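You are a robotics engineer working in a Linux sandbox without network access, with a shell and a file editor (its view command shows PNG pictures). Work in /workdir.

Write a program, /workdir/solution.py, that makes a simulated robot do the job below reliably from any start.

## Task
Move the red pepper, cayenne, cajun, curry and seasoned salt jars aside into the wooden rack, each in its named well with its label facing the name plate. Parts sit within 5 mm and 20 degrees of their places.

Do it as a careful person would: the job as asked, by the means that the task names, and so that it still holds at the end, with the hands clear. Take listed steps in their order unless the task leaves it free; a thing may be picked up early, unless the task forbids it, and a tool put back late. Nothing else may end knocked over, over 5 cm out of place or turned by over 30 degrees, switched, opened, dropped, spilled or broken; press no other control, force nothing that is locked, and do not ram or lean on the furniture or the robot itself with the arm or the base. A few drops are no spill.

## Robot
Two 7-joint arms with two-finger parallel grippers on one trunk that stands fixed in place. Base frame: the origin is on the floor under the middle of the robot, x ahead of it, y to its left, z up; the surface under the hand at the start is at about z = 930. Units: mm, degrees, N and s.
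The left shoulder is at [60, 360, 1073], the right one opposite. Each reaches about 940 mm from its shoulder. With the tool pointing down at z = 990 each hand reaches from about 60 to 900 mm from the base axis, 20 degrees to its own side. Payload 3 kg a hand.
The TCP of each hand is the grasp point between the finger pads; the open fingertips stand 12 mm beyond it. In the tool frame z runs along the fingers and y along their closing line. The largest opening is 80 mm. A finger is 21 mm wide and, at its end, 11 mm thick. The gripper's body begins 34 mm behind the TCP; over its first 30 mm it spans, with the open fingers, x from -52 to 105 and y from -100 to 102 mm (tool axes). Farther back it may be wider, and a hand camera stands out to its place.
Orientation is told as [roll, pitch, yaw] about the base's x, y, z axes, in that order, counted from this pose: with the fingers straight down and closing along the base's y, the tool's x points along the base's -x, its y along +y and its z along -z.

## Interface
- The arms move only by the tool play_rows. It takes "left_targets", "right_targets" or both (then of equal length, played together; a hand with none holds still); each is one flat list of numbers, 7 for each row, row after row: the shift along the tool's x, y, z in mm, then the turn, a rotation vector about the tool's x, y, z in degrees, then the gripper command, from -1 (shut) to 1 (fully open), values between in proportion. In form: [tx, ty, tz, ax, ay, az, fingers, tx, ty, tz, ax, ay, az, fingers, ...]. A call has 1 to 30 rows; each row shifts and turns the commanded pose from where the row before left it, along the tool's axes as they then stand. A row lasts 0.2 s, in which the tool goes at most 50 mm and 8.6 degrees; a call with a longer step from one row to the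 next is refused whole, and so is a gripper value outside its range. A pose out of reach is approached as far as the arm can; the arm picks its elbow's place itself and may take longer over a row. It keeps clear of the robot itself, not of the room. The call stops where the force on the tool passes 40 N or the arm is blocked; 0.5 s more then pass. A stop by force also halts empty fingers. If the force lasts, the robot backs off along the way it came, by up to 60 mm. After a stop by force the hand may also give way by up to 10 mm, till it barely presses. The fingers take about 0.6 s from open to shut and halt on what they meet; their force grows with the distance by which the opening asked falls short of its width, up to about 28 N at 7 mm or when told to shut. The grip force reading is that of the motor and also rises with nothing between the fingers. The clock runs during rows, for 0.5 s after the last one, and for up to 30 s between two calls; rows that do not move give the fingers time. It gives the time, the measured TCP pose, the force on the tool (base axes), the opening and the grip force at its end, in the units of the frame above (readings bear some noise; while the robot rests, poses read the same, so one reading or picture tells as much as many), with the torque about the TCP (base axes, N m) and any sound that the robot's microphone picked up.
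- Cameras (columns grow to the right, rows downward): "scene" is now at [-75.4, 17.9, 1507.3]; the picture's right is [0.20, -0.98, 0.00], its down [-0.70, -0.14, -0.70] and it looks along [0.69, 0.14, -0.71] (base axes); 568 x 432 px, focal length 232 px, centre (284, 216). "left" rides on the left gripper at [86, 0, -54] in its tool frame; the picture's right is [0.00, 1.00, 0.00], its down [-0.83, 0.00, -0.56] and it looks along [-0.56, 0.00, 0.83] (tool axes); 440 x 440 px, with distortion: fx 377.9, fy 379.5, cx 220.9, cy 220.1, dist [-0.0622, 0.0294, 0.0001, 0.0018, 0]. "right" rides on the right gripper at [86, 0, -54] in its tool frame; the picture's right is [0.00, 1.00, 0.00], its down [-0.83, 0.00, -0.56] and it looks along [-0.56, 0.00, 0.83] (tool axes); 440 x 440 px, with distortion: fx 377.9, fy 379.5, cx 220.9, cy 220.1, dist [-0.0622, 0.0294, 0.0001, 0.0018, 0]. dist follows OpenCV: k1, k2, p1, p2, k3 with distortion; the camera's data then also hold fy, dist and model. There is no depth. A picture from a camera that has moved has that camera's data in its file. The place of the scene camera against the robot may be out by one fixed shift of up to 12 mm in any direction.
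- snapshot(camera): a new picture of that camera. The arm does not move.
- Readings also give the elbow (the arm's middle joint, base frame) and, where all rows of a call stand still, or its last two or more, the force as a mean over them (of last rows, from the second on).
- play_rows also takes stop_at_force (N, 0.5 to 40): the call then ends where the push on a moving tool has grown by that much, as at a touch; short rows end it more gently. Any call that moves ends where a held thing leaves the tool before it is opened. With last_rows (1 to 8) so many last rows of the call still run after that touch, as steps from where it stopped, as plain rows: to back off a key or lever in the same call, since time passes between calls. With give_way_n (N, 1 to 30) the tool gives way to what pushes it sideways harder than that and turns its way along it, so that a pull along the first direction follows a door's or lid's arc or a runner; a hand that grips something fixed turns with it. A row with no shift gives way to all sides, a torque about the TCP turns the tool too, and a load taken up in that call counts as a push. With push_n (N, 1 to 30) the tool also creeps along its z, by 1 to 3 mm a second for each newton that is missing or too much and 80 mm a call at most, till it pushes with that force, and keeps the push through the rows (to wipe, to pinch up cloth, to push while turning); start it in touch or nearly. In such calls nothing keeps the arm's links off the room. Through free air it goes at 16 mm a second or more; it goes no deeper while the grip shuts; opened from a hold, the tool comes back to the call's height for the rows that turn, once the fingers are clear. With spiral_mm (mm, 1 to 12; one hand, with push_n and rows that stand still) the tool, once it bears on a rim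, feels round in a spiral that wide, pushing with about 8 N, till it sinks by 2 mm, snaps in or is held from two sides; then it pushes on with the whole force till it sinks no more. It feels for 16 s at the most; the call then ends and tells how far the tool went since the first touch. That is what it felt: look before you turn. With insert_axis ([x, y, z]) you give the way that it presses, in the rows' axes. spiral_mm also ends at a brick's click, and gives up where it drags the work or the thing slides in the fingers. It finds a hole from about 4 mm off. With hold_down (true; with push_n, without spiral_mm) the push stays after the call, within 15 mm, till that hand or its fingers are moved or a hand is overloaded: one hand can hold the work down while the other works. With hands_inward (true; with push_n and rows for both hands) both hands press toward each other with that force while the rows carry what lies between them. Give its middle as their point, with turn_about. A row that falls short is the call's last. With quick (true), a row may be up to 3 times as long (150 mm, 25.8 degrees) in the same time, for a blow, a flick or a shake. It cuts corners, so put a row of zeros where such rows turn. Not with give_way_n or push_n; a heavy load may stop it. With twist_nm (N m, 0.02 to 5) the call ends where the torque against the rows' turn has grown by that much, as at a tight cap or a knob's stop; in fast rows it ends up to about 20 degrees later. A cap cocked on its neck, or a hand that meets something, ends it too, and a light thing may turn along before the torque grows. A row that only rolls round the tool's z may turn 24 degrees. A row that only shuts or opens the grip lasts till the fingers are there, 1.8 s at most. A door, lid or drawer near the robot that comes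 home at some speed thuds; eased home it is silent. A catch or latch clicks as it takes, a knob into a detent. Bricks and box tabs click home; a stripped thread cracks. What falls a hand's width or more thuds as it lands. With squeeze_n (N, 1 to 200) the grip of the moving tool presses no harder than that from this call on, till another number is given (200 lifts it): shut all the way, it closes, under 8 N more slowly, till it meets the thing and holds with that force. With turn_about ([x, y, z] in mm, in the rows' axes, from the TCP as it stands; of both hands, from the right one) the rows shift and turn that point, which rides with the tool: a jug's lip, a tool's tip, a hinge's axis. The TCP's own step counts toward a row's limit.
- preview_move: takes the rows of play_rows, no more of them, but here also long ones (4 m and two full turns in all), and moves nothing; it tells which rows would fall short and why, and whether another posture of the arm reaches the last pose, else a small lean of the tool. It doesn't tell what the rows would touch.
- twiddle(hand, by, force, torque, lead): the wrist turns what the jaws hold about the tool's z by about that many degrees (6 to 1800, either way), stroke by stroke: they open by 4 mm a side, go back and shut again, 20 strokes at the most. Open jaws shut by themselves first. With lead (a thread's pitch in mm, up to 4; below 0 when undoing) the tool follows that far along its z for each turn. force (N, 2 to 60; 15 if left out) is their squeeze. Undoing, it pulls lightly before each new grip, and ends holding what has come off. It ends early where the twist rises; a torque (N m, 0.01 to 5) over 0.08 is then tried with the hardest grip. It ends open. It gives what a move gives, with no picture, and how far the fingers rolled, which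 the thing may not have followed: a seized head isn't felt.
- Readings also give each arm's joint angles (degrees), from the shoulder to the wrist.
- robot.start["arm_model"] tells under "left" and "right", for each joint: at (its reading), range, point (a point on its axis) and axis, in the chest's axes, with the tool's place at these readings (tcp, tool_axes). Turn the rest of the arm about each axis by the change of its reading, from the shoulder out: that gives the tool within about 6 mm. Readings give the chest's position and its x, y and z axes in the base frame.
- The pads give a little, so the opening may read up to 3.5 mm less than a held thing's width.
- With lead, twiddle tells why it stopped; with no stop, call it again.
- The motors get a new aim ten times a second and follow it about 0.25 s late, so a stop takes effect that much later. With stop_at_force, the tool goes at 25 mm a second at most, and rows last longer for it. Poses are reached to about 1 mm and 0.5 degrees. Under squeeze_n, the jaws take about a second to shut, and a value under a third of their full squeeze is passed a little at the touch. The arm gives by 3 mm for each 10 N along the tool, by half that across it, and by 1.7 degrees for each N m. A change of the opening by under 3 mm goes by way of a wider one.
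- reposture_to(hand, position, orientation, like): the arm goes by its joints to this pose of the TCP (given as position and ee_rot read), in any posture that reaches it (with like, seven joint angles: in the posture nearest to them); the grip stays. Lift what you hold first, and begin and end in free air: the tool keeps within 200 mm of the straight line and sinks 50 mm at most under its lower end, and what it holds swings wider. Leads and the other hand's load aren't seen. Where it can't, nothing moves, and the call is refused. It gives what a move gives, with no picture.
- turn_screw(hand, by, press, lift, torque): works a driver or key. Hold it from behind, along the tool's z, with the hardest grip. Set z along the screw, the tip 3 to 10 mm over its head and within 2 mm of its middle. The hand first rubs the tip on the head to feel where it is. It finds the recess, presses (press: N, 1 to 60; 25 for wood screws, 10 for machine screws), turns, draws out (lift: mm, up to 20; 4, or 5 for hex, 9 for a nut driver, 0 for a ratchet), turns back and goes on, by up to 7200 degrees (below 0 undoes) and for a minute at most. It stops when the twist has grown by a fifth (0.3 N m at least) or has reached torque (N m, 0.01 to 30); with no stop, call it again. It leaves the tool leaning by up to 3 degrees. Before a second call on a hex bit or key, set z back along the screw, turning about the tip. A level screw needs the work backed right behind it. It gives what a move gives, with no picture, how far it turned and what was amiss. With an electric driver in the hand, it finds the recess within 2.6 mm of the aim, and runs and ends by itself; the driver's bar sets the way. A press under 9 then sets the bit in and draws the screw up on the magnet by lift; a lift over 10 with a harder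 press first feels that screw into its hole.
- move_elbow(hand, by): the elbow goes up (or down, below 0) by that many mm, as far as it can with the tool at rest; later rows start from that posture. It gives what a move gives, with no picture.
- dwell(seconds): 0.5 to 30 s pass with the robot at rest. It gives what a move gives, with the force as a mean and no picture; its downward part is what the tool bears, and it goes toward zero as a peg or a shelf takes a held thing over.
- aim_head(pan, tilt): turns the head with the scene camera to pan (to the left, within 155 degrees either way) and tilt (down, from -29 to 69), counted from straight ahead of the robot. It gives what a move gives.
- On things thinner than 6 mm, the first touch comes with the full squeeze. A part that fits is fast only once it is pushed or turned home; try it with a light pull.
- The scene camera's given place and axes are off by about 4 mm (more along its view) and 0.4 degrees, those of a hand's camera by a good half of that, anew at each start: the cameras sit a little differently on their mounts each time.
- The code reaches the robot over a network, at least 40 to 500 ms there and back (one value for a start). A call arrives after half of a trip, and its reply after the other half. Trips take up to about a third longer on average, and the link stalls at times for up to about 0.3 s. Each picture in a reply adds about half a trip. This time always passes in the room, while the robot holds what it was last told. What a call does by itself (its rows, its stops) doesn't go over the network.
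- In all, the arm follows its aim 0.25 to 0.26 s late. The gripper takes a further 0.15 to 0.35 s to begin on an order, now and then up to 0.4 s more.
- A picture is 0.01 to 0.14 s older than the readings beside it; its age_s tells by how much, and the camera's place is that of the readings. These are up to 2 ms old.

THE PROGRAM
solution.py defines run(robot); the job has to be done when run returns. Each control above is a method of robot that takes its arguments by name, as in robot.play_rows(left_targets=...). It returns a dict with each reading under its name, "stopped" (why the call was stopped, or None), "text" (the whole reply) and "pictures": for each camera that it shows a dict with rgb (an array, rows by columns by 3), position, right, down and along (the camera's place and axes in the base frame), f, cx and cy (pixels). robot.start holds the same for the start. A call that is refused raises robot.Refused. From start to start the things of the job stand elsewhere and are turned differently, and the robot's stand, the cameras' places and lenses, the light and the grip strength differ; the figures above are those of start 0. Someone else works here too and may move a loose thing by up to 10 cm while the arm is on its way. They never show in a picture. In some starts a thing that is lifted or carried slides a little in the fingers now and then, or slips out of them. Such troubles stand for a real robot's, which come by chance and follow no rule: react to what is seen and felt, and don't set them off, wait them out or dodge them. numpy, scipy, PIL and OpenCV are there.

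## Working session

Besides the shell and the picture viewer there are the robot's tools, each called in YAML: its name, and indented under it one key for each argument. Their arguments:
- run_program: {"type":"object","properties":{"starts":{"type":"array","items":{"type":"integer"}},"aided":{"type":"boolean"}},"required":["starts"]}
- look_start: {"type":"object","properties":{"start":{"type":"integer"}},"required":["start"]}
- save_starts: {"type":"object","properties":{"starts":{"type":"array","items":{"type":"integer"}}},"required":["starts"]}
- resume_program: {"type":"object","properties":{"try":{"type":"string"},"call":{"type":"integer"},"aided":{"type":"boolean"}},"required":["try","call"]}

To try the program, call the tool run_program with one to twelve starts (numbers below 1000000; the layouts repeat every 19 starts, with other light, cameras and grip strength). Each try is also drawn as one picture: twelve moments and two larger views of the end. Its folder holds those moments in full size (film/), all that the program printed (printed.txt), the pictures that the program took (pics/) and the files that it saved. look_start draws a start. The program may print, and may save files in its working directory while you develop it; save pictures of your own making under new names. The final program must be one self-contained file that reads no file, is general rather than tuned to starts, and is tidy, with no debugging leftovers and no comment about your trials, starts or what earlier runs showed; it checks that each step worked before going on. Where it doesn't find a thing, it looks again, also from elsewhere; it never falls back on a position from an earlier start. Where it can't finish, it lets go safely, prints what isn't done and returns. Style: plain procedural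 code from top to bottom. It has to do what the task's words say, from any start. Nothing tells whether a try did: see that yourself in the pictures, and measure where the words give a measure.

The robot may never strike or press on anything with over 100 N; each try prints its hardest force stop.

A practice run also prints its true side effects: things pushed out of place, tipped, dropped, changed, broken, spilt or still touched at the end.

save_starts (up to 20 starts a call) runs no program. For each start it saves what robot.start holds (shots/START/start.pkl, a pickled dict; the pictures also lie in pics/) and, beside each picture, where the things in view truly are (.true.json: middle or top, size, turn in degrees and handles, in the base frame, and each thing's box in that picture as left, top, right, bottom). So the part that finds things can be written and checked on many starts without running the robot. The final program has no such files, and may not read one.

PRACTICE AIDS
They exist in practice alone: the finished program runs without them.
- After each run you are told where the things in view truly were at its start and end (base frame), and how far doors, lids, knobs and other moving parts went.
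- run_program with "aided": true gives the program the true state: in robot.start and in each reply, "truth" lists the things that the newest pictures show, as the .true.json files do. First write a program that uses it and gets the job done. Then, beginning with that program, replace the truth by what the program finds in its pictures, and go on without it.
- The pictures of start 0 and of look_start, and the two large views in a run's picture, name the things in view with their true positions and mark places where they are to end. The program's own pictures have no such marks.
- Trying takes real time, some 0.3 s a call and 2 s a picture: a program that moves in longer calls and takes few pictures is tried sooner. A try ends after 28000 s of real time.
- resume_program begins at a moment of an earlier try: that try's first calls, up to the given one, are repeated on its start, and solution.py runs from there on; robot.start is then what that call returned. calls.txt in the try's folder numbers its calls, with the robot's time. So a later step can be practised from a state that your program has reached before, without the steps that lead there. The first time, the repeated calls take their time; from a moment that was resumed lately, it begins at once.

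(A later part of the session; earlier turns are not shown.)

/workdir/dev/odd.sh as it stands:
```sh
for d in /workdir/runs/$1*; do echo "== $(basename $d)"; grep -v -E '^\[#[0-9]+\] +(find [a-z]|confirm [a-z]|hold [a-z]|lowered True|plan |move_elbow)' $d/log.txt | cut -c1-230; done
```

```bash
cd /workdir && ls && ls src dev runs | head -100 && wc -l src/*.py && bash dev/odd.sh 013_start | head -120
```

```text
dev
pics
runs
shots
solution.py
src
src_v1
src_v2
start0
dev:
a.pkl
a.txt
b.pkl
b.txt
base.py
build.py
cal19.npy
cal20.npy
cal21.npy
cal22.npy
cal23.npy
cal24.npy
cal27.npy
cal28.npy
cal30.npy
cal32.npy
cal34.npy
cal35.npy
cam.py
cam19.pkl
cam20.pkl
cam21.pkl
cam22.pkl
cam23.pkl
cam24.pkl
cam27.pkl
cam28.pkl
cam30.pkl
cam32.pkl
cam34.pkl
cam35.pkl
d6.py
e1.py
e2.py
e3.py
e4.py
e5.py
e6.py
ed.py
f1.py
f2.py
f3.py
f4.py
f5.py
f6.py
f7.py
f7b.py
f8.py
f9.py
g1.py
g2.py
h1.py
h2.py
h3.py
h4.py
h5.py
h6.py
h7.py
h8.py
hand.png
hm19.pkl
hm19.png
hm20.pkl
hm20.png
hm21.pkl
hm21.png
hm22.pkl
hm22.png
hm23.pkl
hm23.png
hm24.pkl
hm24.png
hm27.pkl
hm27.png
hm28.pkl
hm28.png
hm30.pkl
hm30.png
hm32.pkl
hm32.png
hm34.pkl
hm34.png
hm35.pkl
hm35.png
jar0.py
jar_caju.pkl
jar_caye.pkl
jar_curr.pkl
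jar_red .pkl
jar_seas.pkl
lay.py
lefta.png
leftb.png
m.py
mkjar.py
mkrack.py
mktex0.py
mont.py
odd.sh
   80 src/a_head.py
  477 src/b_vision.py
  311 src/c_plan.py
  122 src/d_robot.py
  338 src/e_job.py
  129 src/z_dev.py
 1457 total
== 013_start57
[#237] All five jars are in their wells.
[#237] END [ 1.3 -0.4  0.  -1. ] [ 0.4 -0.6  0.   1. ] [ 0.4 -1.7  0.   0. ] [0.5 1.2 0.  1. ] [1.  0.5 0.  0. ]
[#237] calls 237 pictures 90 sim 493.6 cpu 110
== 013_start58
[#180] find ODD curry 1 1.15 lead 0.29 [-0.2 -1.   0.   0.  -0.  -5.3] 1s [588.8   0.  930. ]
[#201] confirm ODD curry True 0.88 [-0.  -0.3  0.  -0.  -0.  -2. ]
[#238] All five jars are in their wells.
[#238] END [1.7 0.4 0.  0. ] [ 1.8 -1.   0.   1. ] [-0.1 -1.3  0.   0. ] [ 2.  -1.6  0.  -2. ] [ 0.3 -1.2  0.  -1. ]
[#238] calls 238 pictures 91 sim 577.3 cpu 123
== 013_start59
[#78] find ODD red pepper 18 1.21 lead 0.05 [-0.4  0.9  0.   0.   0.   1.3] 6s [823.6  19.9 930. ]
[#165]    play_rows  stopped in row 10 (left hand): the held thing left the tool; the commanded pose is now the measured one []
[#165] seasoned salt: the seasoned salt jar is no longer in the fingers
[#196] find ODD red pepper 1 1.21 lead 0.01 [ -0.5   0.6   0.    0.    0.  -20.1] 1s [823.5  19.6 930. ]
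[#259] All five jars are in their wells.
[#259] END [-0.3 -0.9  0.  -1. ] [ 0.8  0.3  0.  -1. ] [ 1.  -0.6  0.  -1. ] [-0.8  1.6  0.   1. ] [ 1.1 -0.6  0.   0. ]
[#259] calls 259 pictures 101 sim 658.0 cpu 144
== 013_start60
[#177] find ODD curry 1 1.11 lead 0.29 [ 0.   0.3  0.   0.   0.  -4.6] 1s [409.    1.3 930. ]
[#237] All five jars are in their wells.
[#237] END [-1.   1.4  0.   0. ] [ 1.5 -0.8  0.  -1. ] [-0.1 -0.   0.   1. ] [ 0.4 -0.3  0.  -1. ] [-2.2 -0.   0.   0. ]
[#237] calls 237 pictures 91 sim 507.1 cpu 125
== 013_start61
[#82] find ODD red pepper 1 1.33 lead 0.02 [  0.5   0.2   0.    0.    0.  -38.7] 1s [558.5 166.2 930. ]
[#262] All five jars are in their wells.
[#262] END [-0.2 -0.8  0.  -1. ] [1.  0.2 0.  1. ] [-0.7 -0.8  0.   0. ] [ 1.5 -1.8  0.  -1. ] [ 1.   0.1  0.  -1. ]
[#262] calls 262 pictures 100 sim 640.6 cpu 127
== 013_start62
[#78] find ODD curry 18 0.99 lead 0.03 [ 0.1 -0.8  0.   0.   0.   0.7] 12s [693.1  56.2 930. ]
[#148] confirm ODD cajun True 0.93 [-0.6  0.3  0.   0.  -0.   0.8]
[#213] All five jars are in their wells.
[#213] END [0.1 1.2 0.  1. ] [-1.9  0.9  0.   1. ] [-1.9  1.6  0.   1. ] [1.1 2.3 0.  0. ] [0.4 0.1 0.  0. ]
[#213] calls 213 pictures 82 sim 459.0 cpu 104
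== 013_start63
[#105] find ODD cayenne 1 1.49 lead 0.09 [-1.  -1.   0.   0.  -0.   0.7] 1s [737.  45. 930.]
[#177] find ODD curry 1 0.95 lead 0.64 [-0.1 -0.2  0.   0.   0.   0.7] 1s [583.9 -93.2 930. ]
[#196] confirm ODD curry True 0.55 [ 1.2 -0.9  0.   0.   0.   0.8]
[#232] find ODD curry 1 0.92 lead 0.59 [ 0.3 -1.   0.   0.   0.   3.4] 1s [568.3 318.  938. ]
[#237] All five jars are in their wells.
[#237] END [0.3 1.2 0.  0. ] [-0.4 -1.7  0.   0. ] [-0.1  0.3  0.   1. ] [ 0.2 -0.7  0.   1. ] [ 0.4 -0.5  0.   0. ]
[#237] calls 237 pictures 93 sim 588.6 cpu 132
== 013_start64
[#213] find ODD curry 1 1.03 lead 0.04 [-0.2 -0.   0.  -0.   0.   0.4] 1s [401.8 205.  938. ]
[#218] All five jars are in their wells.
[#218] END [-0.3  1.7  0.   0. ] [-0.1  0.6  0.  -1. ] [-0.9  0.5  0.  -1. ] [ 1.4  0.4  0.  -2. ] [-0.   0.3  0.  -1. ]
[#218] calls 218 pictures 83 sim 455.7 cpu 117
```

```bash
cd /workdir && cat src/a_head.py src/b_vision.py
```

```text
"""Put five spice jars into their named wells of the wooden rack, labels to the name plates.

The hand cameras survey the counter, calibrate themselves on its grain and map the clutter.
Jars and rack are found by matching pictures of their surfaces to the camera views. Each jar is
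gripped by the lid, turned, and lowered into its well by touch; every step is checked and redone
from what is seen if it did not work.

Units are mm, degrees and N. A thing's place is (rotation, foot point), its x axis pointing to
the label or the name plates. A tool pose is (x, y, z, yaw, tilt) with a level closing line.
"""
import base64
import itertools

import cv2
import numpy as np
from scipy import ndimage
from scipy.optimize import least_squares, minimize
from scipy.spatial.transform import Rotation

COUNTER = 930.0
UP = np.array([0.0, 0.0, 1.0])
SIDE = {"left": 1, "right": -1}

# well: place along the rack; tips: lowest height of the fingertips; lid: width between the pads;
# bulk: (radius, from, to) cylinders; outline: (r0, z0, r1, z1) of the opaque parts;
# trim: the label repeats itself above this height; bulge: what a body that is not round adds to the radius, from its front to its side.
SHAKER = dict(height=107, lid=48, tips=83, label=(12, 82), trim=68, bulk=[(24.5, 0, 107)],
              outline=[(24, 9, 24, 84), (24.3, 91, 24.3, 106)])
JARS = {
    "red pepper": dict(SHAKER, well=-156),
    "cayenne": dict(SHAKER, well=-84),
    "cajun": dict(well=-12, height=104, lid=47, tips=80, label=(18, 78), bulk=[(24, 0, 104)],
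                  outline=[(21.5, 3, 21.5, 15), (23.7, 18, 23.7, 78), (23.7, 91, 23.7, 103)]),
    "curry": dict(well=60, height=113, lid=44, tips=90, label=(6, 78),
                  bulk=[(26.3, 0, 86), (22.5, 86, 113)], bulge=(0, 0.6, 1.7, 1.2, -1.2, -2.2, -2.5),
                  outline=[(24.1, 6, 24.1, 79), (22, 79, 18, 88), (22.3, 99, 22.3, 112.5),
                           (22, 113, 4, 113)]),
    "seasoned salt": dict(well=144, height=74, lid=37, tips=59, label=(3, 47),
                          bulk=[(35, 0, 55), (19, 55, 74)],
                          outline=[(33, 2.5, 34.6, 8.5), (34.6, 8.5, 34.6, 41.5),
                                   (34.6, 41.5, 32, 47.5), (18.8, 61.5, 18.8, 73.5),
                                   (18.5, 74, 3.5, 74)]),
}
RACK_SIZE = np.array([106.0, 384.0, 26.0])
WELL_ROW = -9.5
WELL_FLOOR = 8.0

GRIP_PLAY = 12     # opening beyond the lid's width on the way to a grip
RELEASE_PLAY = 9   # and when letting go
STAND_OFF = 60     # the empty hand comes and goes this far along its fingers
LIFT = 42          # a jar is carried this high, which clears the rack
EASY_LEG = 3.5     # a leg that costs more is weighed against one with a rest on the way

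# Tool poses of the left hand, mirrored for the right: its rest, and its stations for the survey.
REST = (370, 570, 1300, 0, 0)
STATIONS = [(350, 520, 1300, 0, -10), (350, 310, 1300, 0, -10), (350, 100, 1300, 0, -10),
            (500, 130, 1290, 70, 0), (560, 80, 1330, 0, 26), (600, 190, 1290, 0, -10),
            (560, 300, 1330, 0, 26), (600, 420, 1290, 0, -10), (560, 380, 1290, -70, 5)]
STEREO_BASE = 45

# A hand camera's place and line of sight in tool axes.
CAMERA_PLACE = np.array([85.6, 0.0, -54.5])
CAMERA_ALONG = np.array([-0.56, 0.0, 0.83])

# The undistorted hand camera.
PIXELS, FOCAL, CENTRE = 440, 378.0, 220.0
LENS = np.array([[FOCAL, 0, CENTRE], [0, FOCAL, CENTRE], [0, 0, 1]])

# Grid of the clutter map.
CELL = 5.0
GRID_X = np.arange(180, 1080, CELL)
GRID_Y = np.arange(-650, 750, CELL)
GRID_Z = np.arange(COUNTER + 10, 1300, CELL)

# Surface pictures: texel size, columns round a jar, and the scale of their 8-bit log colours.
TEXEL = 1.5
COLUMNS = 96
COLOUR_SCALE = np.array([70.0, 120.0, 120.0])
CONVINCING = 0.8    # the least rating that shows a thing to be at a new place
STILL_THERE = 0.45  # and at the place where it was seen before


# ---------------------------------------------------------------- camera views

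def turn(axis, degrees):
    """Rotation matrix about a unit axis."""
    return Rotation.from_rotvec(np.asarray(axis) * degrees, degrees=True).as_matrix()


def make_view(picture, hand, arm):
    """Undistort a hand camera's picture; note where it was taken and what the fingers leave free."""
    lens = np.array([[picture["f"], 0, picture["cx"]], [0, picture["fy"], picture["cy"]], [0, 0, 1]])
    maps = cv2.initUndistortRectifyMap(lens, np.array(picture["dist"]), None, LENS,
                                       (PIXELS, PIXELS), cv2.CV_32FC1)
    rgb = cv2.remap(picture["rgb"], *maps, cv2.INTER_CUBIC, borderMode=cv2.BORDER_REPLICATE)
    axes = Rotation.from_matrix([picture["right"], picture["down"], picture["along"]]).as_matrix()
    rows, columns = np.indices((PIXELS, PIXELS))
    free = ((rows < 308) | (abs(columns - CENTRE) < 1.45 * arm["opening"])).astype(np.uint8)
    return dict(hand=hand, rgb=rgb, axes=axes, eye=arm["pose"][:3] + arm["axes"] @ CAMERA_PLACE, free=free)


def corrected(view, errors):
    """The view with its camera shifted and turned on its mount, by six numbers."""
    axes = Rotation.from_rotvec(errors[3:], degrees=True).as_matrix() @ view["axes"]
    return dict(view, axes=axes, eye=view["eye"] + errors[:3] @ view["axes"])


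def log_colour(rgb):
    """Log brightness, red over green and blue over green."""
    log = np.log(rgb.astype(np.float32) + 12)
    return np.dstack([log.mean(2), log[..., 0] - log[..., 1], log[..., 2] - log[..., 1]])


def counter_colour(views):
    """The commonest colour in the views, which serves as the camera's grey card."""
    return np.median([np.median(log_colour(v["rgb"][:300:3, ::3]), (0, 1)) for v in views], 0)


def developed(view, camera):
    """The view with the camera's calibration and colour balance applied."""
    return dict(corrected(view, camera["errors"]), colour=log_colour(view["rgb"]) - camera["grey"])


def project(view, points):
    """Pixel coordinates of points."""
    seen = (points - view["eye"]) @ view["axes"].T
    return seen[..., :2] / np.maximum(seen[..., 2:], 1) * FOCAL + CENTRE


def on_counter(view, pixels, height):
    """Where the rays of pixels meet a level plane."""
    rays = np.column_stack([(pixels - CENTRE) / FOCAL, np.ones(len(pixels))]) @ view["axes"]
    return view["eye"] + rays * ((height - view["eye"][2]) / rays[:, 2:])


def plan_homography(view, height, step):
    """Maps cells of a level grid over the counter to pixels."""
    corner = np.array([GRID_X[0], GRID_Y[0], height]) - view["eye"]
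    return LENS @ view["axes"] @ np.column_stack([[step, 0, 0], [0, step, 0], corner])


def warp(image, homography, size, how=cv2.INTER_LINEAR):
    return cv2.warpPerspective(image, homography, size, flags=how | cv2.WARP_INVERSE_MAP)


def from_above(view, image, height, step=CELL):
    """An image laid on a level plane, and where on that plane the camera has a steep view."""
    size = (int(len(GRID_X) * CELL / step), int(len(GRID_Y) * CELL / step))
    homography = plan_homography(view, height, step)
    x = GRID_X[0] + step * np.arange(size[0])[None] - view["eye"][0]
    y = GRID_Y[0] + step * np.arange(size[1])[:, None] - view["eye"][1]
    drop, along = view["eye"][2] - height, view["axes"][2]
    steep = (np.hypot(x, y) < 1.6 * drop) & (x * along[0] + y * along[1] > drop * along[2])
    return warp(image, homography, size), steep & (warp(view["free"], homography, size) > 0)


def grain_matches(views):
    """Pixel pairs that show the same patch of the counter in two views."""
    step, plans = 1.25, []
    for view in views:
        grey, seen = from_above(view, cv2.cvtColor(view["rgb"], cv2.COLOR_RGB2GRAY), COUNTER, step)
        grey = cv2.GaussianBlur(grey.astype(np.float32), (0, 0), 1) + 15
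        grain = np.clip(128 + 80 * np.log(grey / cv2.GaussianBlur(grey, (0, 0), 8)), 0, 255)
        plans.append((grain.astype(np.uint8), cv2.erode(seen.astype(np.uint8), np.ones((31, 31))),
                      plan_homography(view, COUNTER, step)))
    matches = []
    for i, j in itertools.combinations(range(len(views)), 2):
        spots = 24 * np.argwhere((plans[i][1] & plans[j][1])[::24, ::24])[:, ::-1].astype(np.float32)
        if len(spots) < 15:
            continue
        moved, found, error = cv2.calcOpticalFlowPyrLK(plans[i][0], plans[j][0], spots, None,
                                                       winSize=(23, 23), maxLevel=2)
        good = (found.ravel() > 0) & (error.ravel() < 9) & (np.linalg.norm(moved - spots, axis=1) < 10)
        if good.sum() >= 12:
            matches.append((i, j, cv2.perspectiveTransform(spots[None, good], plans[i][2])[0],
                            cv2.perspectiveTransform(moved[None, good], plans[j][2])[0]))
    return matches


def calibrate(views):
    """Corrections and grey cards of both cameras, such that all views agree on the counter."""
    matches = grain_matches(views)

    def mismatch(errors):
        moved = [corrected(v, errors[:6] if v["hand"] == "left" else errors[6:]) for v in views]
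        gaps = [(on_counter(moved[i], a, COUNTER) - on_counter(moved[j], b, COUNTER))[:, :2].ravel()
                for i, j, a, b in matches]
        return np.concatenate(gaps + [0.3 * errors])

    solved = least_squares(mismatch, np.zeros(12), loss="cauchy", f_scale=0.5).x.reshape(2, 6)
    return {hand: dict(errors=errors, grey=counter_colour([v for v in views if v["hand"] == hand]))
            for hand, errors in zip(SIDE, solved)}


# ---------------------------------------------------------------- clutter map

def stereo(first, second):
    """Two depth maps from a pair of views taken side by side."""
    if (second["eye"] - first["eye"]) @ first["axes"][0] < 0:
        first, second = second, first
    base = np.linalg.norm(second["eye"] - first["eye"])
    right = (second["eye"] - first["eye"]) / base
    down = np.cross(first["axes"][2], right)
    down /= np.linalg.norm(down)
    axes = np.array([right, down, np.cross(right, down)])
    images, free = [], []
    for view in (first, second):
        homography = LENS @ view["axes"] @ axes.T @ np.linalg.inv(LENS)
        images.append(warp(cv2.GaussianBlur(view["rgb"], (0, 0), 0.7), homography, (PIXELS, PIXELS)))
        free.append(warp(view["free"], homography, (PIXELS, PIXELS)) > 0)
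    span = 144
    matcher = cv2.StereoSGBM_create(0, span, 5, P1=400, P2=2400, uniquenessRatio=8, preFilterCap=31,
                                    speckleWindowSize=80, speckleRange=2, mode=cv2.STEREO_SGBM_MODE_HH)

    def disparity(*pair):
        return matcher.compute(*[np.pad(image, ((0, 0), (span, 0), (0, 0))) for image in pair])[:, span:] / 16

    shifts = [disparity(*images), disparity(images[1][:, ::-1], images[0][:, ::-1])[:, ::-1]]
    rows, columns = np.indices((PIXELS, PIXELS))
    maps = []
    for k, view in enumerate((first, second)):
        twin = np.rint(columns + (2 * k - 1) * shifts[k]).astype(int)
        good = (twin >= 0) & (twin < PIXELS) & (shifts[k] > 5) & free[k]
        twin = np.clip(twin, 0, PIXELS - 1)
        good &= free[1 - k][rows, twin] & (abs(shifts[1 - k][rows, twin] - shifts[k]) < 1.2)
        grey = cv2.cvtColor(images[k], cv2.COLOR_RGB2GRAY).astype(np.float32)
        detail = cv2.blur(abs(cv2.Sobel(grey, -1, 1, 0)), (11, 11)) / (cv2.blur(grey, (11, 11)) + 30)
        depth = np.where(good, FOCAL * base / np.maximum(shifts[k], 1), np.inf).astype(np.float32)
        depth = np.where(good & (detail > 0.048), cv2.erode(depth, np.ones((3, 3))), 0)
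        maps.append(dict(axes=axes, eye=view["eye"], depth=depth, base=base))
    return maps


def height_map(pairs):
    """For each cell the top of what is seen solid, the foot of what is seen free, and whether it is bare."""
    passes = np.zeros((len(GRID_Z), len(GRID_Y), len(GRID_X)), np.uint8)
    hits = np.zeros_like(passes)
    floor = np.zeros(passes.shape[1:], np.uint8)
    for depths in (m for pair in pairs for m in stereo(*pair)):
        eye, along = depths["eye"], depths["axes"][2]
        level = (GRID_X[None] - eye[0]) * along[0] + (GRID_Y[:, None] - eye[1]) * along[1]
        for k, z in enumerate([COUNTER, *GRID_Z], -1):
            seen = warp(depths["depth"], plan_homography(depths, z, CELL), level.shape[::-1], cv2.INTER_NEAREST)
            own = (level + (z - eye[2]) * along[2]).astype(np.float32)
            slack = 4 + own * own * np.float32(0.5 / FOCAL / depths["base"])
            valid = (seen > 0) & (own > 40)
            hit = valid & (abs(seen - own) < slack)
            if k < 0:
                floor += hit
            else:
                hits[k] += hit
                passes[k] += valid & (seen > own + slack)
    free = ndimage.minimum_filter1d((passes >= 2) & (passes > 2 * hits), 3, axis=0, origin=-1)
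    solid = (hits >= 3) & (passes <= hits)
    under_free = np.where(free.any(0), GRID_Z[free.argmax(0)] - CELL, GRID_Z[-1])
    top = np.where(solid.any(0), GRID_Z[::-1][solid[::-1].argmax(0)], COUNTER)
    return dict(top=top, under_free=under_free, bare=ndimage.binary_closing(floor >= 2, iterations=2))


# ---------------------------------------------------------------- finding jars and rack

def jar_surface(jar):
    """Points, normals and areas of a jar's opaque surface, as rows by columns."""
    angle = 2 * np.pi * np.arange(COLUMNS) / COLUMNS
    outward = np.column_stack([np.cos(angle), np.sin(angle), 0 * angle])
    bulge = np.interp(np.arcsin(abs(outward[:, 1])), np.linspace(0, np.pi / 2, 7), jar.get("bulge", np.zeros(7)))
    points, normals, areas = [], [], []
    for r0, z0, r1, z1 in jar["outline"]:
        length = np.hypot(r1 - r0, z1 - z0)
        count = int(round(length / TEXEL))
        for part in (np.arange(count) + 0.5) / count:
            radius = r0 + (r1 - r0) * part + bulge * (z0 < jar["label"][1])
            rise, shrink = (z1 - z0) / length, (r0 - r1) / length
            points.append(radius[:, None] * outward + (z0 + (z1 - z0) * part) * UP)
            normals.append(rise * outward + shrink * UP)
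            areas.append(radius * 2 * np.pi / COLUMNS * length / count)
    return [np.array(part, np.float32) for part in (points, normals, areas)]


def rack_surface():
    """Points, normals and areas of the rack's top."""
    x, y = np.meshgrid(*[np.arange(1.5 - side / 2, side / 2 - 1, TEXEL) for side in RACK_SIZE[:2]], indexing="ij")
    points = np.dstack([x, y, np.full_like(x, RACK_SIZE[2])])
    return [np.array(part, np.float32) for part in (points, 0 * points + UP, 0 * x + TEXEL ** 2)]


def blur(image, sigma):
    return cv2.GaussianBlur(image, (0, 0), sigma)


def make_model(name):
    """What a jar or the rack looks like: its surface with the colours from the embedded picture."""
    points, normals, areas = jar_surface(JARS[name]) if name in JARS else rack_surface()
    coded = cv2.imdecode(np.frombuffer(base64.b64decode(SURFACES[name]), np.uint8), cv2.IMREAD_COLOR)
    colours = ((coded - 128.0) / COLOUR_SCALE).astype(np.float32)
    printed, middle = np.ones_like(areas), RACK_SIZE[2] * UP
    if name in JARS:
        heights, (low, high) = points[..., 2], JARS[name]["label"]
        printed *= (heights > low) * (heights < high) * np.where(heights > JARS[name].get("trim", high), 0.15, 1)
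        middle = JARS[name]["height"] / 2 * UP
    return dict(name=name, points=points, normals=normals, areas=areas, colours=colours, printed=printed,
                middle=middle)


def as_seen(model, view, place):
    """The model with the colours that a view shows on it, and without the parts that the view misses."""
    points = model["points"] @ place[0].T + place[1]
    pixels = project(view, points).astype(np.float32)
    shown = dot(unit(view["eye"] - points), model["normals"] @ place[0].T) > 0.2
    shown = np.float32(shown * cv2.remap(view["free"], pixels, None, cv2.INTER_NEAREST))
    colours = cv2.remap(np.float32(blur(view["colour"], 1.2)), pixels, None, cv2.INTER_LINEAR)
    return dict(model, colours=colours, areas=model["areas"] * shown, printed=shown)


def colour_evidence(seen, expected):
    """Log odds that seen colours are the expected ones, paler or richer, rather than the grey counter."""
    miss = seen - expected
    richness = np.hypot(expected[..., 1], expected[..., 2]) + 1e-4
    along = (miss[..., 1] * expected[..., 1] + miss[..., 2] * expected[..., 2]) / richness
    across = (miss[..., 1] * expected[..., 2] - miss[..., 2] * expected[..., 1]) / richness
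    ours = np.square(miss[..., 0] / 0.3) + np.square(along / (0.06 + 0.22 * richness)) + np.square(across / 0.07)
    grey = np.square(seen) @ np.float32([1 / 0.45 ** 2, 1 / 0.04 ** 2, 1 / 0.045 ** 2])
    return np.log((np.exp(-ours / 2) + 0.03) / (2.5 * np.exp(-grey / 2) + 0.08))


def middle_of(model, place):
    return place[1] + place[0] @ model["middle"]


def make_judge(model, views, near, smear, ceiling=40):
    """A function that rates places of the model close to `near` against views blurred by `smear` mm.

    The rating adds the evidence of the colours to the correlation of the printed detail; a lid's top
    may glare and never counts against. It falls where the thing would sink into the counter or float
    higher over it than the ceiling.
    """
    thin = 2 if smear > 2 else 1
    points, normals, areas, printed = (model[k][::thin, ::thin] for k in ("points", "normals", "areas", "printed"))
    if abs(near[1][2] - COUNTER - WELL_FLOOR) < 3:
        areas = areas * (points[..., 2] > RACK_SIZE[2] - WELL_FLOOR + 3)
    colours = blur(model["colours"], max(smear / TEXEL, 0.3))[::thin, ::thin]
    shape, wide = areas.shape, (4 + 1.5 * smear) / TEXEL / thin
    points, normals = points.reshape(-1, 3), normals.reshape(-1, 3)
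    emphasis = np.float32([1, 2, 2])
    glare = np.where((normals[:, 2] > 0.9) & (model["name"] in JARS), 0, -9).reshape(shape).astype(np.float32)
    images = []
    for view in views:
        scale = FOCAL / np.linalg.norm(view["eye"] - middle_of(model, near))
        image = blur(view["colour"], max(np.hypot(smear, 0.5) * scale, 0.5))
        images.append((np.dstack([image, view["free"].astype(np.float32)]), min(scale, 1.5)))

    def judge(place):
        rotation, foot = place
        sums = np.zeros(6)
        for view, (image, scale) in zip(views, images):
            axes = (view["axes"] @ rotation).T.astype(np.float32)
            rays = points @ axes + (view["axes"] @ (foot - view["eye"])).astype(np.float32)
            facing = -np.einsum("ij,ij->i", rays, normals @ axes) / np.sqrt(np.einsum("ij,ij->i", rays, rays))
            pixels = rays[:, :2] / np.maximum(rays[:, 2:], 1) * FOCAL + CENTRE
            sample = cv2.remap(image, pixels.reshape(*shape, 2), None, cv2.INTER_LINEAR)
            shown = areas * np.maximum(facing.reshape(shape) - 0.1, 0) * (sample[..., 3] > 0.99)
            weight, seen = shown * np.float32(scale ** 2), sample[..., :3].copy()
            gain = (weight * (seen[..., 0] - colours[..., 0])).sum() / (weight.sum() + 1)
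            evidence = colour_evidence(seen, colours + np.float32([np.clip(gain, -0.6, 0.35), 0, 0]))
            evidence = np.maximum(evidence, glare)
            inked = (weight * printed)[..., None]
            spread = blur(inked, wide)[..., None] + 1e-6
            a, b = ((c - blur(c * inked, wide) / spread) * emphasis for c in (seen, colours))
            sums += [(weight * evidence).sum(), (inked * a * b).sum(), (inked * a * a).sum(),
                     (inked * b * b).sum(), weight.sum(), shown.sum() * thin ** 2]
        evidence, correlation = sums[0] / (sums[4] + 1), sums[1] / np.sqrt(sums[2] * sums[3] + 1e-6)
        lowest = (points @ rotation[2]).min() + foot[2] - COUNTER
        unsupported = max(-lowest - 3, 0, lowest - ceiling)
        return (evidence / 3 + correlation) * min(1, sums[5] / 700) - 0.02 * unsupported

    return judge


def angle_between(place, other):
    return np.degrees(Rotation.from_matrix(place[0].T @ other[0]).magnitude())


def alike(place, other, shift, degrees):
    return np.linalg.norm(place[1] - other[1]) < shift and angle_between(place, other) < degrees


def nudged(model, place, twist):
    """The place shifted by twist[:3] and turned about the model's middle by twist[3:]."""
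    rotation, foot = place
    turned = Rotation.from_rotvec(twist[3:], degrees=True).as_matrix() @ rotation
    return turned, foot + twist[:3] + (rotation - turned) @ model["middle"]


def freedoms(model, place, loose=False):
    """The ways in which a thing can shift and turn, as rows of twists: three if it stands, else six."""
    x, y, axis = place[0].T
    ways = [[1, 0, 0, 0, 0, 0], [0, 1, 0, 0, 0, 0], [0, 0, 0, *axis * (2.5 if model["name"] in JARS else 0.4)]]
    if loose or axis[2] < 0.9999:
        ways += [[0, 0, 1, 0, 0, 0], [0, 0, 0, *1.5 * x], [0, 0, 0, *1.5 * y]]
    return np.array(ways, float)


def polish(model, judge, place, ways, step, stiffness=0.0):
    """The best rated place near a given one; a stiffness holds it where the views tell little."""
    simplex = step * np.vstack([np.zeros(len(ways)), np.eye(len(ways))])
    best = minimize(lambda x: stiffness * x @ x - judge(nudged(model, place, x @ ways)), simplex[0],
                    method="Nelder-Mead",
                    options=dict(initial_simplex=simplex, xatol=step / 12, fatol=0.01, maxfev=70 * len(ways)))
    return nudged(model, place, best.x @ ways)


def spun(place, step=15):
    """A jar's place at every turn about its axis."""
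    return [(place[0] @ turn(UP, spin), place[1]) for spin in range(0, 360, step)]


def best_spin(model, views, place):
    """The place at which a jar's label fits best, and the lead of its rating over other turns."""
    rough, fine = (make_judge(model, views, place, smear) for smear in (1.5, 0.7))
    guesses = spun(place, 3)
    ratings = np.array([rough(guess) for guess in guesses])
    tops = np.flatnonzero(ratings == ndimage.maximum_filter1d(ratings, 9, mode="wrap"))
    fits = [polish(model, fine, guesses[k], freedoms(model, place)[:3], 0.8)
            for k in tops[np.argsort(-ratings[tops])[:4]]]
    best = max(fits, key=fine)
    return best, fine(best) - max([fine(rival) for rival in fits if angle_between(rival, best) > 8], default=0)


def upright(place):
    """The place stood up on the counter, a well's floor or the rack's top, whichever is nearest."""
    levels = COUNTER + np.array([0, WELL_FLOOR, RACK_SIZE[2]])
    rotation = Rotation.align_vectors([UP], [place[0][:, 2]])[0].as_matrix() @ place[0]
    return rotation, np.array([*place[1][:2], levels[abs(levels - place[1][2]).argmin()]])


def sharpened(model, views, place):
    """The exact place of a thing near a rough one, with its rating and its lead over other turns.

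    A jar counts as standing unless a leaning or lying one fits several views clearly better.
    """
    rough, fine = (make_judge(model, views, place, smear) for smear in (2.5, 0.7))
    place, lead = polish(model, rough, place, freedoms(model, place), 2.5), 1
    if model["name"] in JARS:
        place, lead = best_spin(model, views, place)
    if model["name"] in JARS and len(views) > 1:
        loose = place
        for judge, step in ((rough, 2.5), (fine, 0.8)):
            loose = polish(model, judge, loose, freedoms(model, loose, True), step)
        stood = [polish(model, fine, guess, freedoms(model, guess), 0.8) for guess in map(upright, (place, loose))]
        place = max(stood, key=fine)
        if fine(loose) > fine(place) + 0.12:
            place, lead = best_spin(model, views, loose)
    place = polish(model, fine, place, freedoms(model, place), 0.8)
    return dict(place=place, rating=fine(place), lead=lead)


def best_views(views, point, count):
    """The nearest views that show a point, one from each standpoint."""
    chosen = []
    for view in sorted(views, key=lambda v: np.linalg.norm(v["eye"] - point)):
        column, row = np.rint(project(view, point)).astype(int)
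        shown = 15 < column < PIXELS - 15 and 15 < row < PIXELS - 15
        if shown and all(np.linalg.norm(view["eye"] - other["eye"]) > 60 for other in chosen):
            chosen.append(view)
    return chosen[:count]


def best_of(model, views, groups):
    """Fit the likeliest of each group of guesses about one spot; the best convincing fit, or None."""
    rough = []
    for guesses in groups:
        near = best_views(views, middle_of(model, guesses[0]), 4)
        if near:
            judge = make_judge(model, near, guesses[0], 4)
            guesses = sorted(guesses, key=judge, reverse=True)[:60]
            shift = polish(model, judge, guesses[0], freedoms(model, guesses[0])[:2], 6)[1] - guesses[0][1]
            guesses = sorted([(rotation, foot + shift) for rotation, foot in guesses], key=judge, reverse=True)
            place = max([polish(model, judge, guess, freedoms(model, guess), 4) for guess in guesses[:2]], key=judge)
            near = sorted(near, key=lambda view: -make_judge(model, [view], place, 4)(place))[:3]
            rough.append((make_judge(model, near, place, 4)(place), place, near))
    rough.sort(key=lambda entry: -entry[0])
    fits = [sharpened(model, near, place) for rating, place, near in rough[:2] if rating > 0.6]
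    return max([fit for fit in fits if fit["rating"] > CONVINCING], key=lambda fit: fit["rating"], default=None)


def level_grid(height):
    """The cells of the grid as points at a height."""
    x, y = np.meshgrid(GRID_X, GRID_Y)
    return np.dstack([x, y, 0 * x + height])


def peaks(score, count, apart):
    """The cells of the highest local maxima of a map."""
    rows, columns = np.nonzero(score == ndimage.maximum_filter(score, int(2 * apart / CELL) + 1))
    order = np.argsort(-score[rows, columns])[:count]
    return [(rows[k], columns[k]) for k in order]


def rack_spots(model, views):
    """Rough places at which the views, laid on the level of the rack's top, show its colours."""
    layers = [from_above(view, view["colour"], COUNTER + RACK_SIZE[2]) for view in views]
    plan = sum(image * seen[..., None] for image, seen in layers) / (sum(s for _, s in layers)[..., None] + 1e-3)
    emphasis, half = np.float32([0.25, 1, 1]), 40
    plan = np.pad(plan.astype(np.float32) * emphasis, ((half, half), (half, half), (0, 0)))
    top = blur(model["colours"], 1.5) * emphasis
    yaws, scores = np.arange(0, 360, 3), []
    for yaw in yaws:
        linear = turn(UP, -yaw)[1::-1, :2] * CELL / TEXEL
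        affine = np.column_stack([linear, (np.array(top.shape[1::-1]) - 1) / 2 - linear @ [half, half]])
        template, mask = (cv2.warpAffine(image, affine, (2 * half + 1,) * 2, flags=cv2.WARP_INVERSE_MAP)
                          for image in (top, np.ones(top.shape[:2], np.float32)))
        scores.append(2 * cv2.matchTemplate(plan, template, cv2.TM_CCORR) / mask.sum()
                      - cv2.matchTemplate(np.square(plan).sum(2), mask, cv2.TM_CCORR) / mask.sum())
    best = np.argmax(scores, 0)
    return [(turn(UP, yaws[best[cell]]), level_grid(COUNTER)[cell]) for cell in peaks(np.max(scores, 0), 2, 40)]


def colour_bins(colours):
    """Index of each colour in a coarse colour cube."""
    cube = np.clip(np.rint(colours / [0.2, 0.04, 0.04]).astype(int) + 24, 0, 47)
    return cube @ [48 * 48, 48, 1]


def colour_shares(bins, spread):
    counts = np.bincount(bins.ravel(), minlength=48 ** 3).reshape(48, 48, 48) / bins.size
    return ndimage.gaussian_filter(counts, spread).ravel()


def jar_spots(model, views, level, allowed, lying=False):
    """Points on a level at which the views show a jar's colours, each at its height if the jar stands."""
    cells = level_grid(level)
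    bins = [colour_bins(blur(view["colour"], 1)[::2, ::2]) for view in views]
    common = colour_shares(np.array(bins), (1, 0.7, 0.7)) + 1e-5
    radii, heights = np.hypot(*model["points"][:, 0, :2].T), model["points"][:, 0, 2]
    walls = np.flatnonzero(model["normals"][:, 0, 2] < 0.5)
    total = weights = 0
    for band in [np.flatnonzero(model["printed"][:, 0])] if lying else np.array_split(walls, 6):
        shares = colour_shares(colour_bins(blur(model["colours"], 0.7)[band]), 1.5)
        odds = np.log(np.clip(shares / common, 0.2, 15)).astype(np.float32)
        radius, height = (0, 1.6 * radii.max()) if lying else (np.median(radii[band]), np.median(heights[band]))
        for view, image in zip(views, bins):
            points = cells + radius * unit((view["eye"] - cells) * [1, 1, 0]) + height * UP
            pixels = project(view, points).astype(np.float32)
            seen = cv2.remap(view["free"], pixels, None, cv2.INTER_NEAREST)
            seen = seen * np.minimum(450 / np.linalg.norm(view["eye"] - points, axis=2), 1) ** 4
            total = total + seen * cv2.remap(blur(odds[image], 1), pixels / 2, None, cv2.INTER_LINEAR)
            weights = weights + seen
    prior = 0.3 if lying else 1.8
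    score = np.where(allowed, blur((total - 1.6 * prior) / (weights + prior), 2), -9)
    return [cells[cell] for cell in peaks(score, 4, 25)]


def fallen(model, middle, tilts):
    """Guesses for a jar that leans or lies with its middle at a point."""
    rotations = [turn(UP, heading) @ turn([0, 1, 0], tilt) @ turn(UP, spin)
                 for tilt in tilts for heading in range(0, 360, 20) for spin in range(0, 360, 30)]
    return [(rotation, middle - rotation @ model["middle"]) for rotation in rotations]
```

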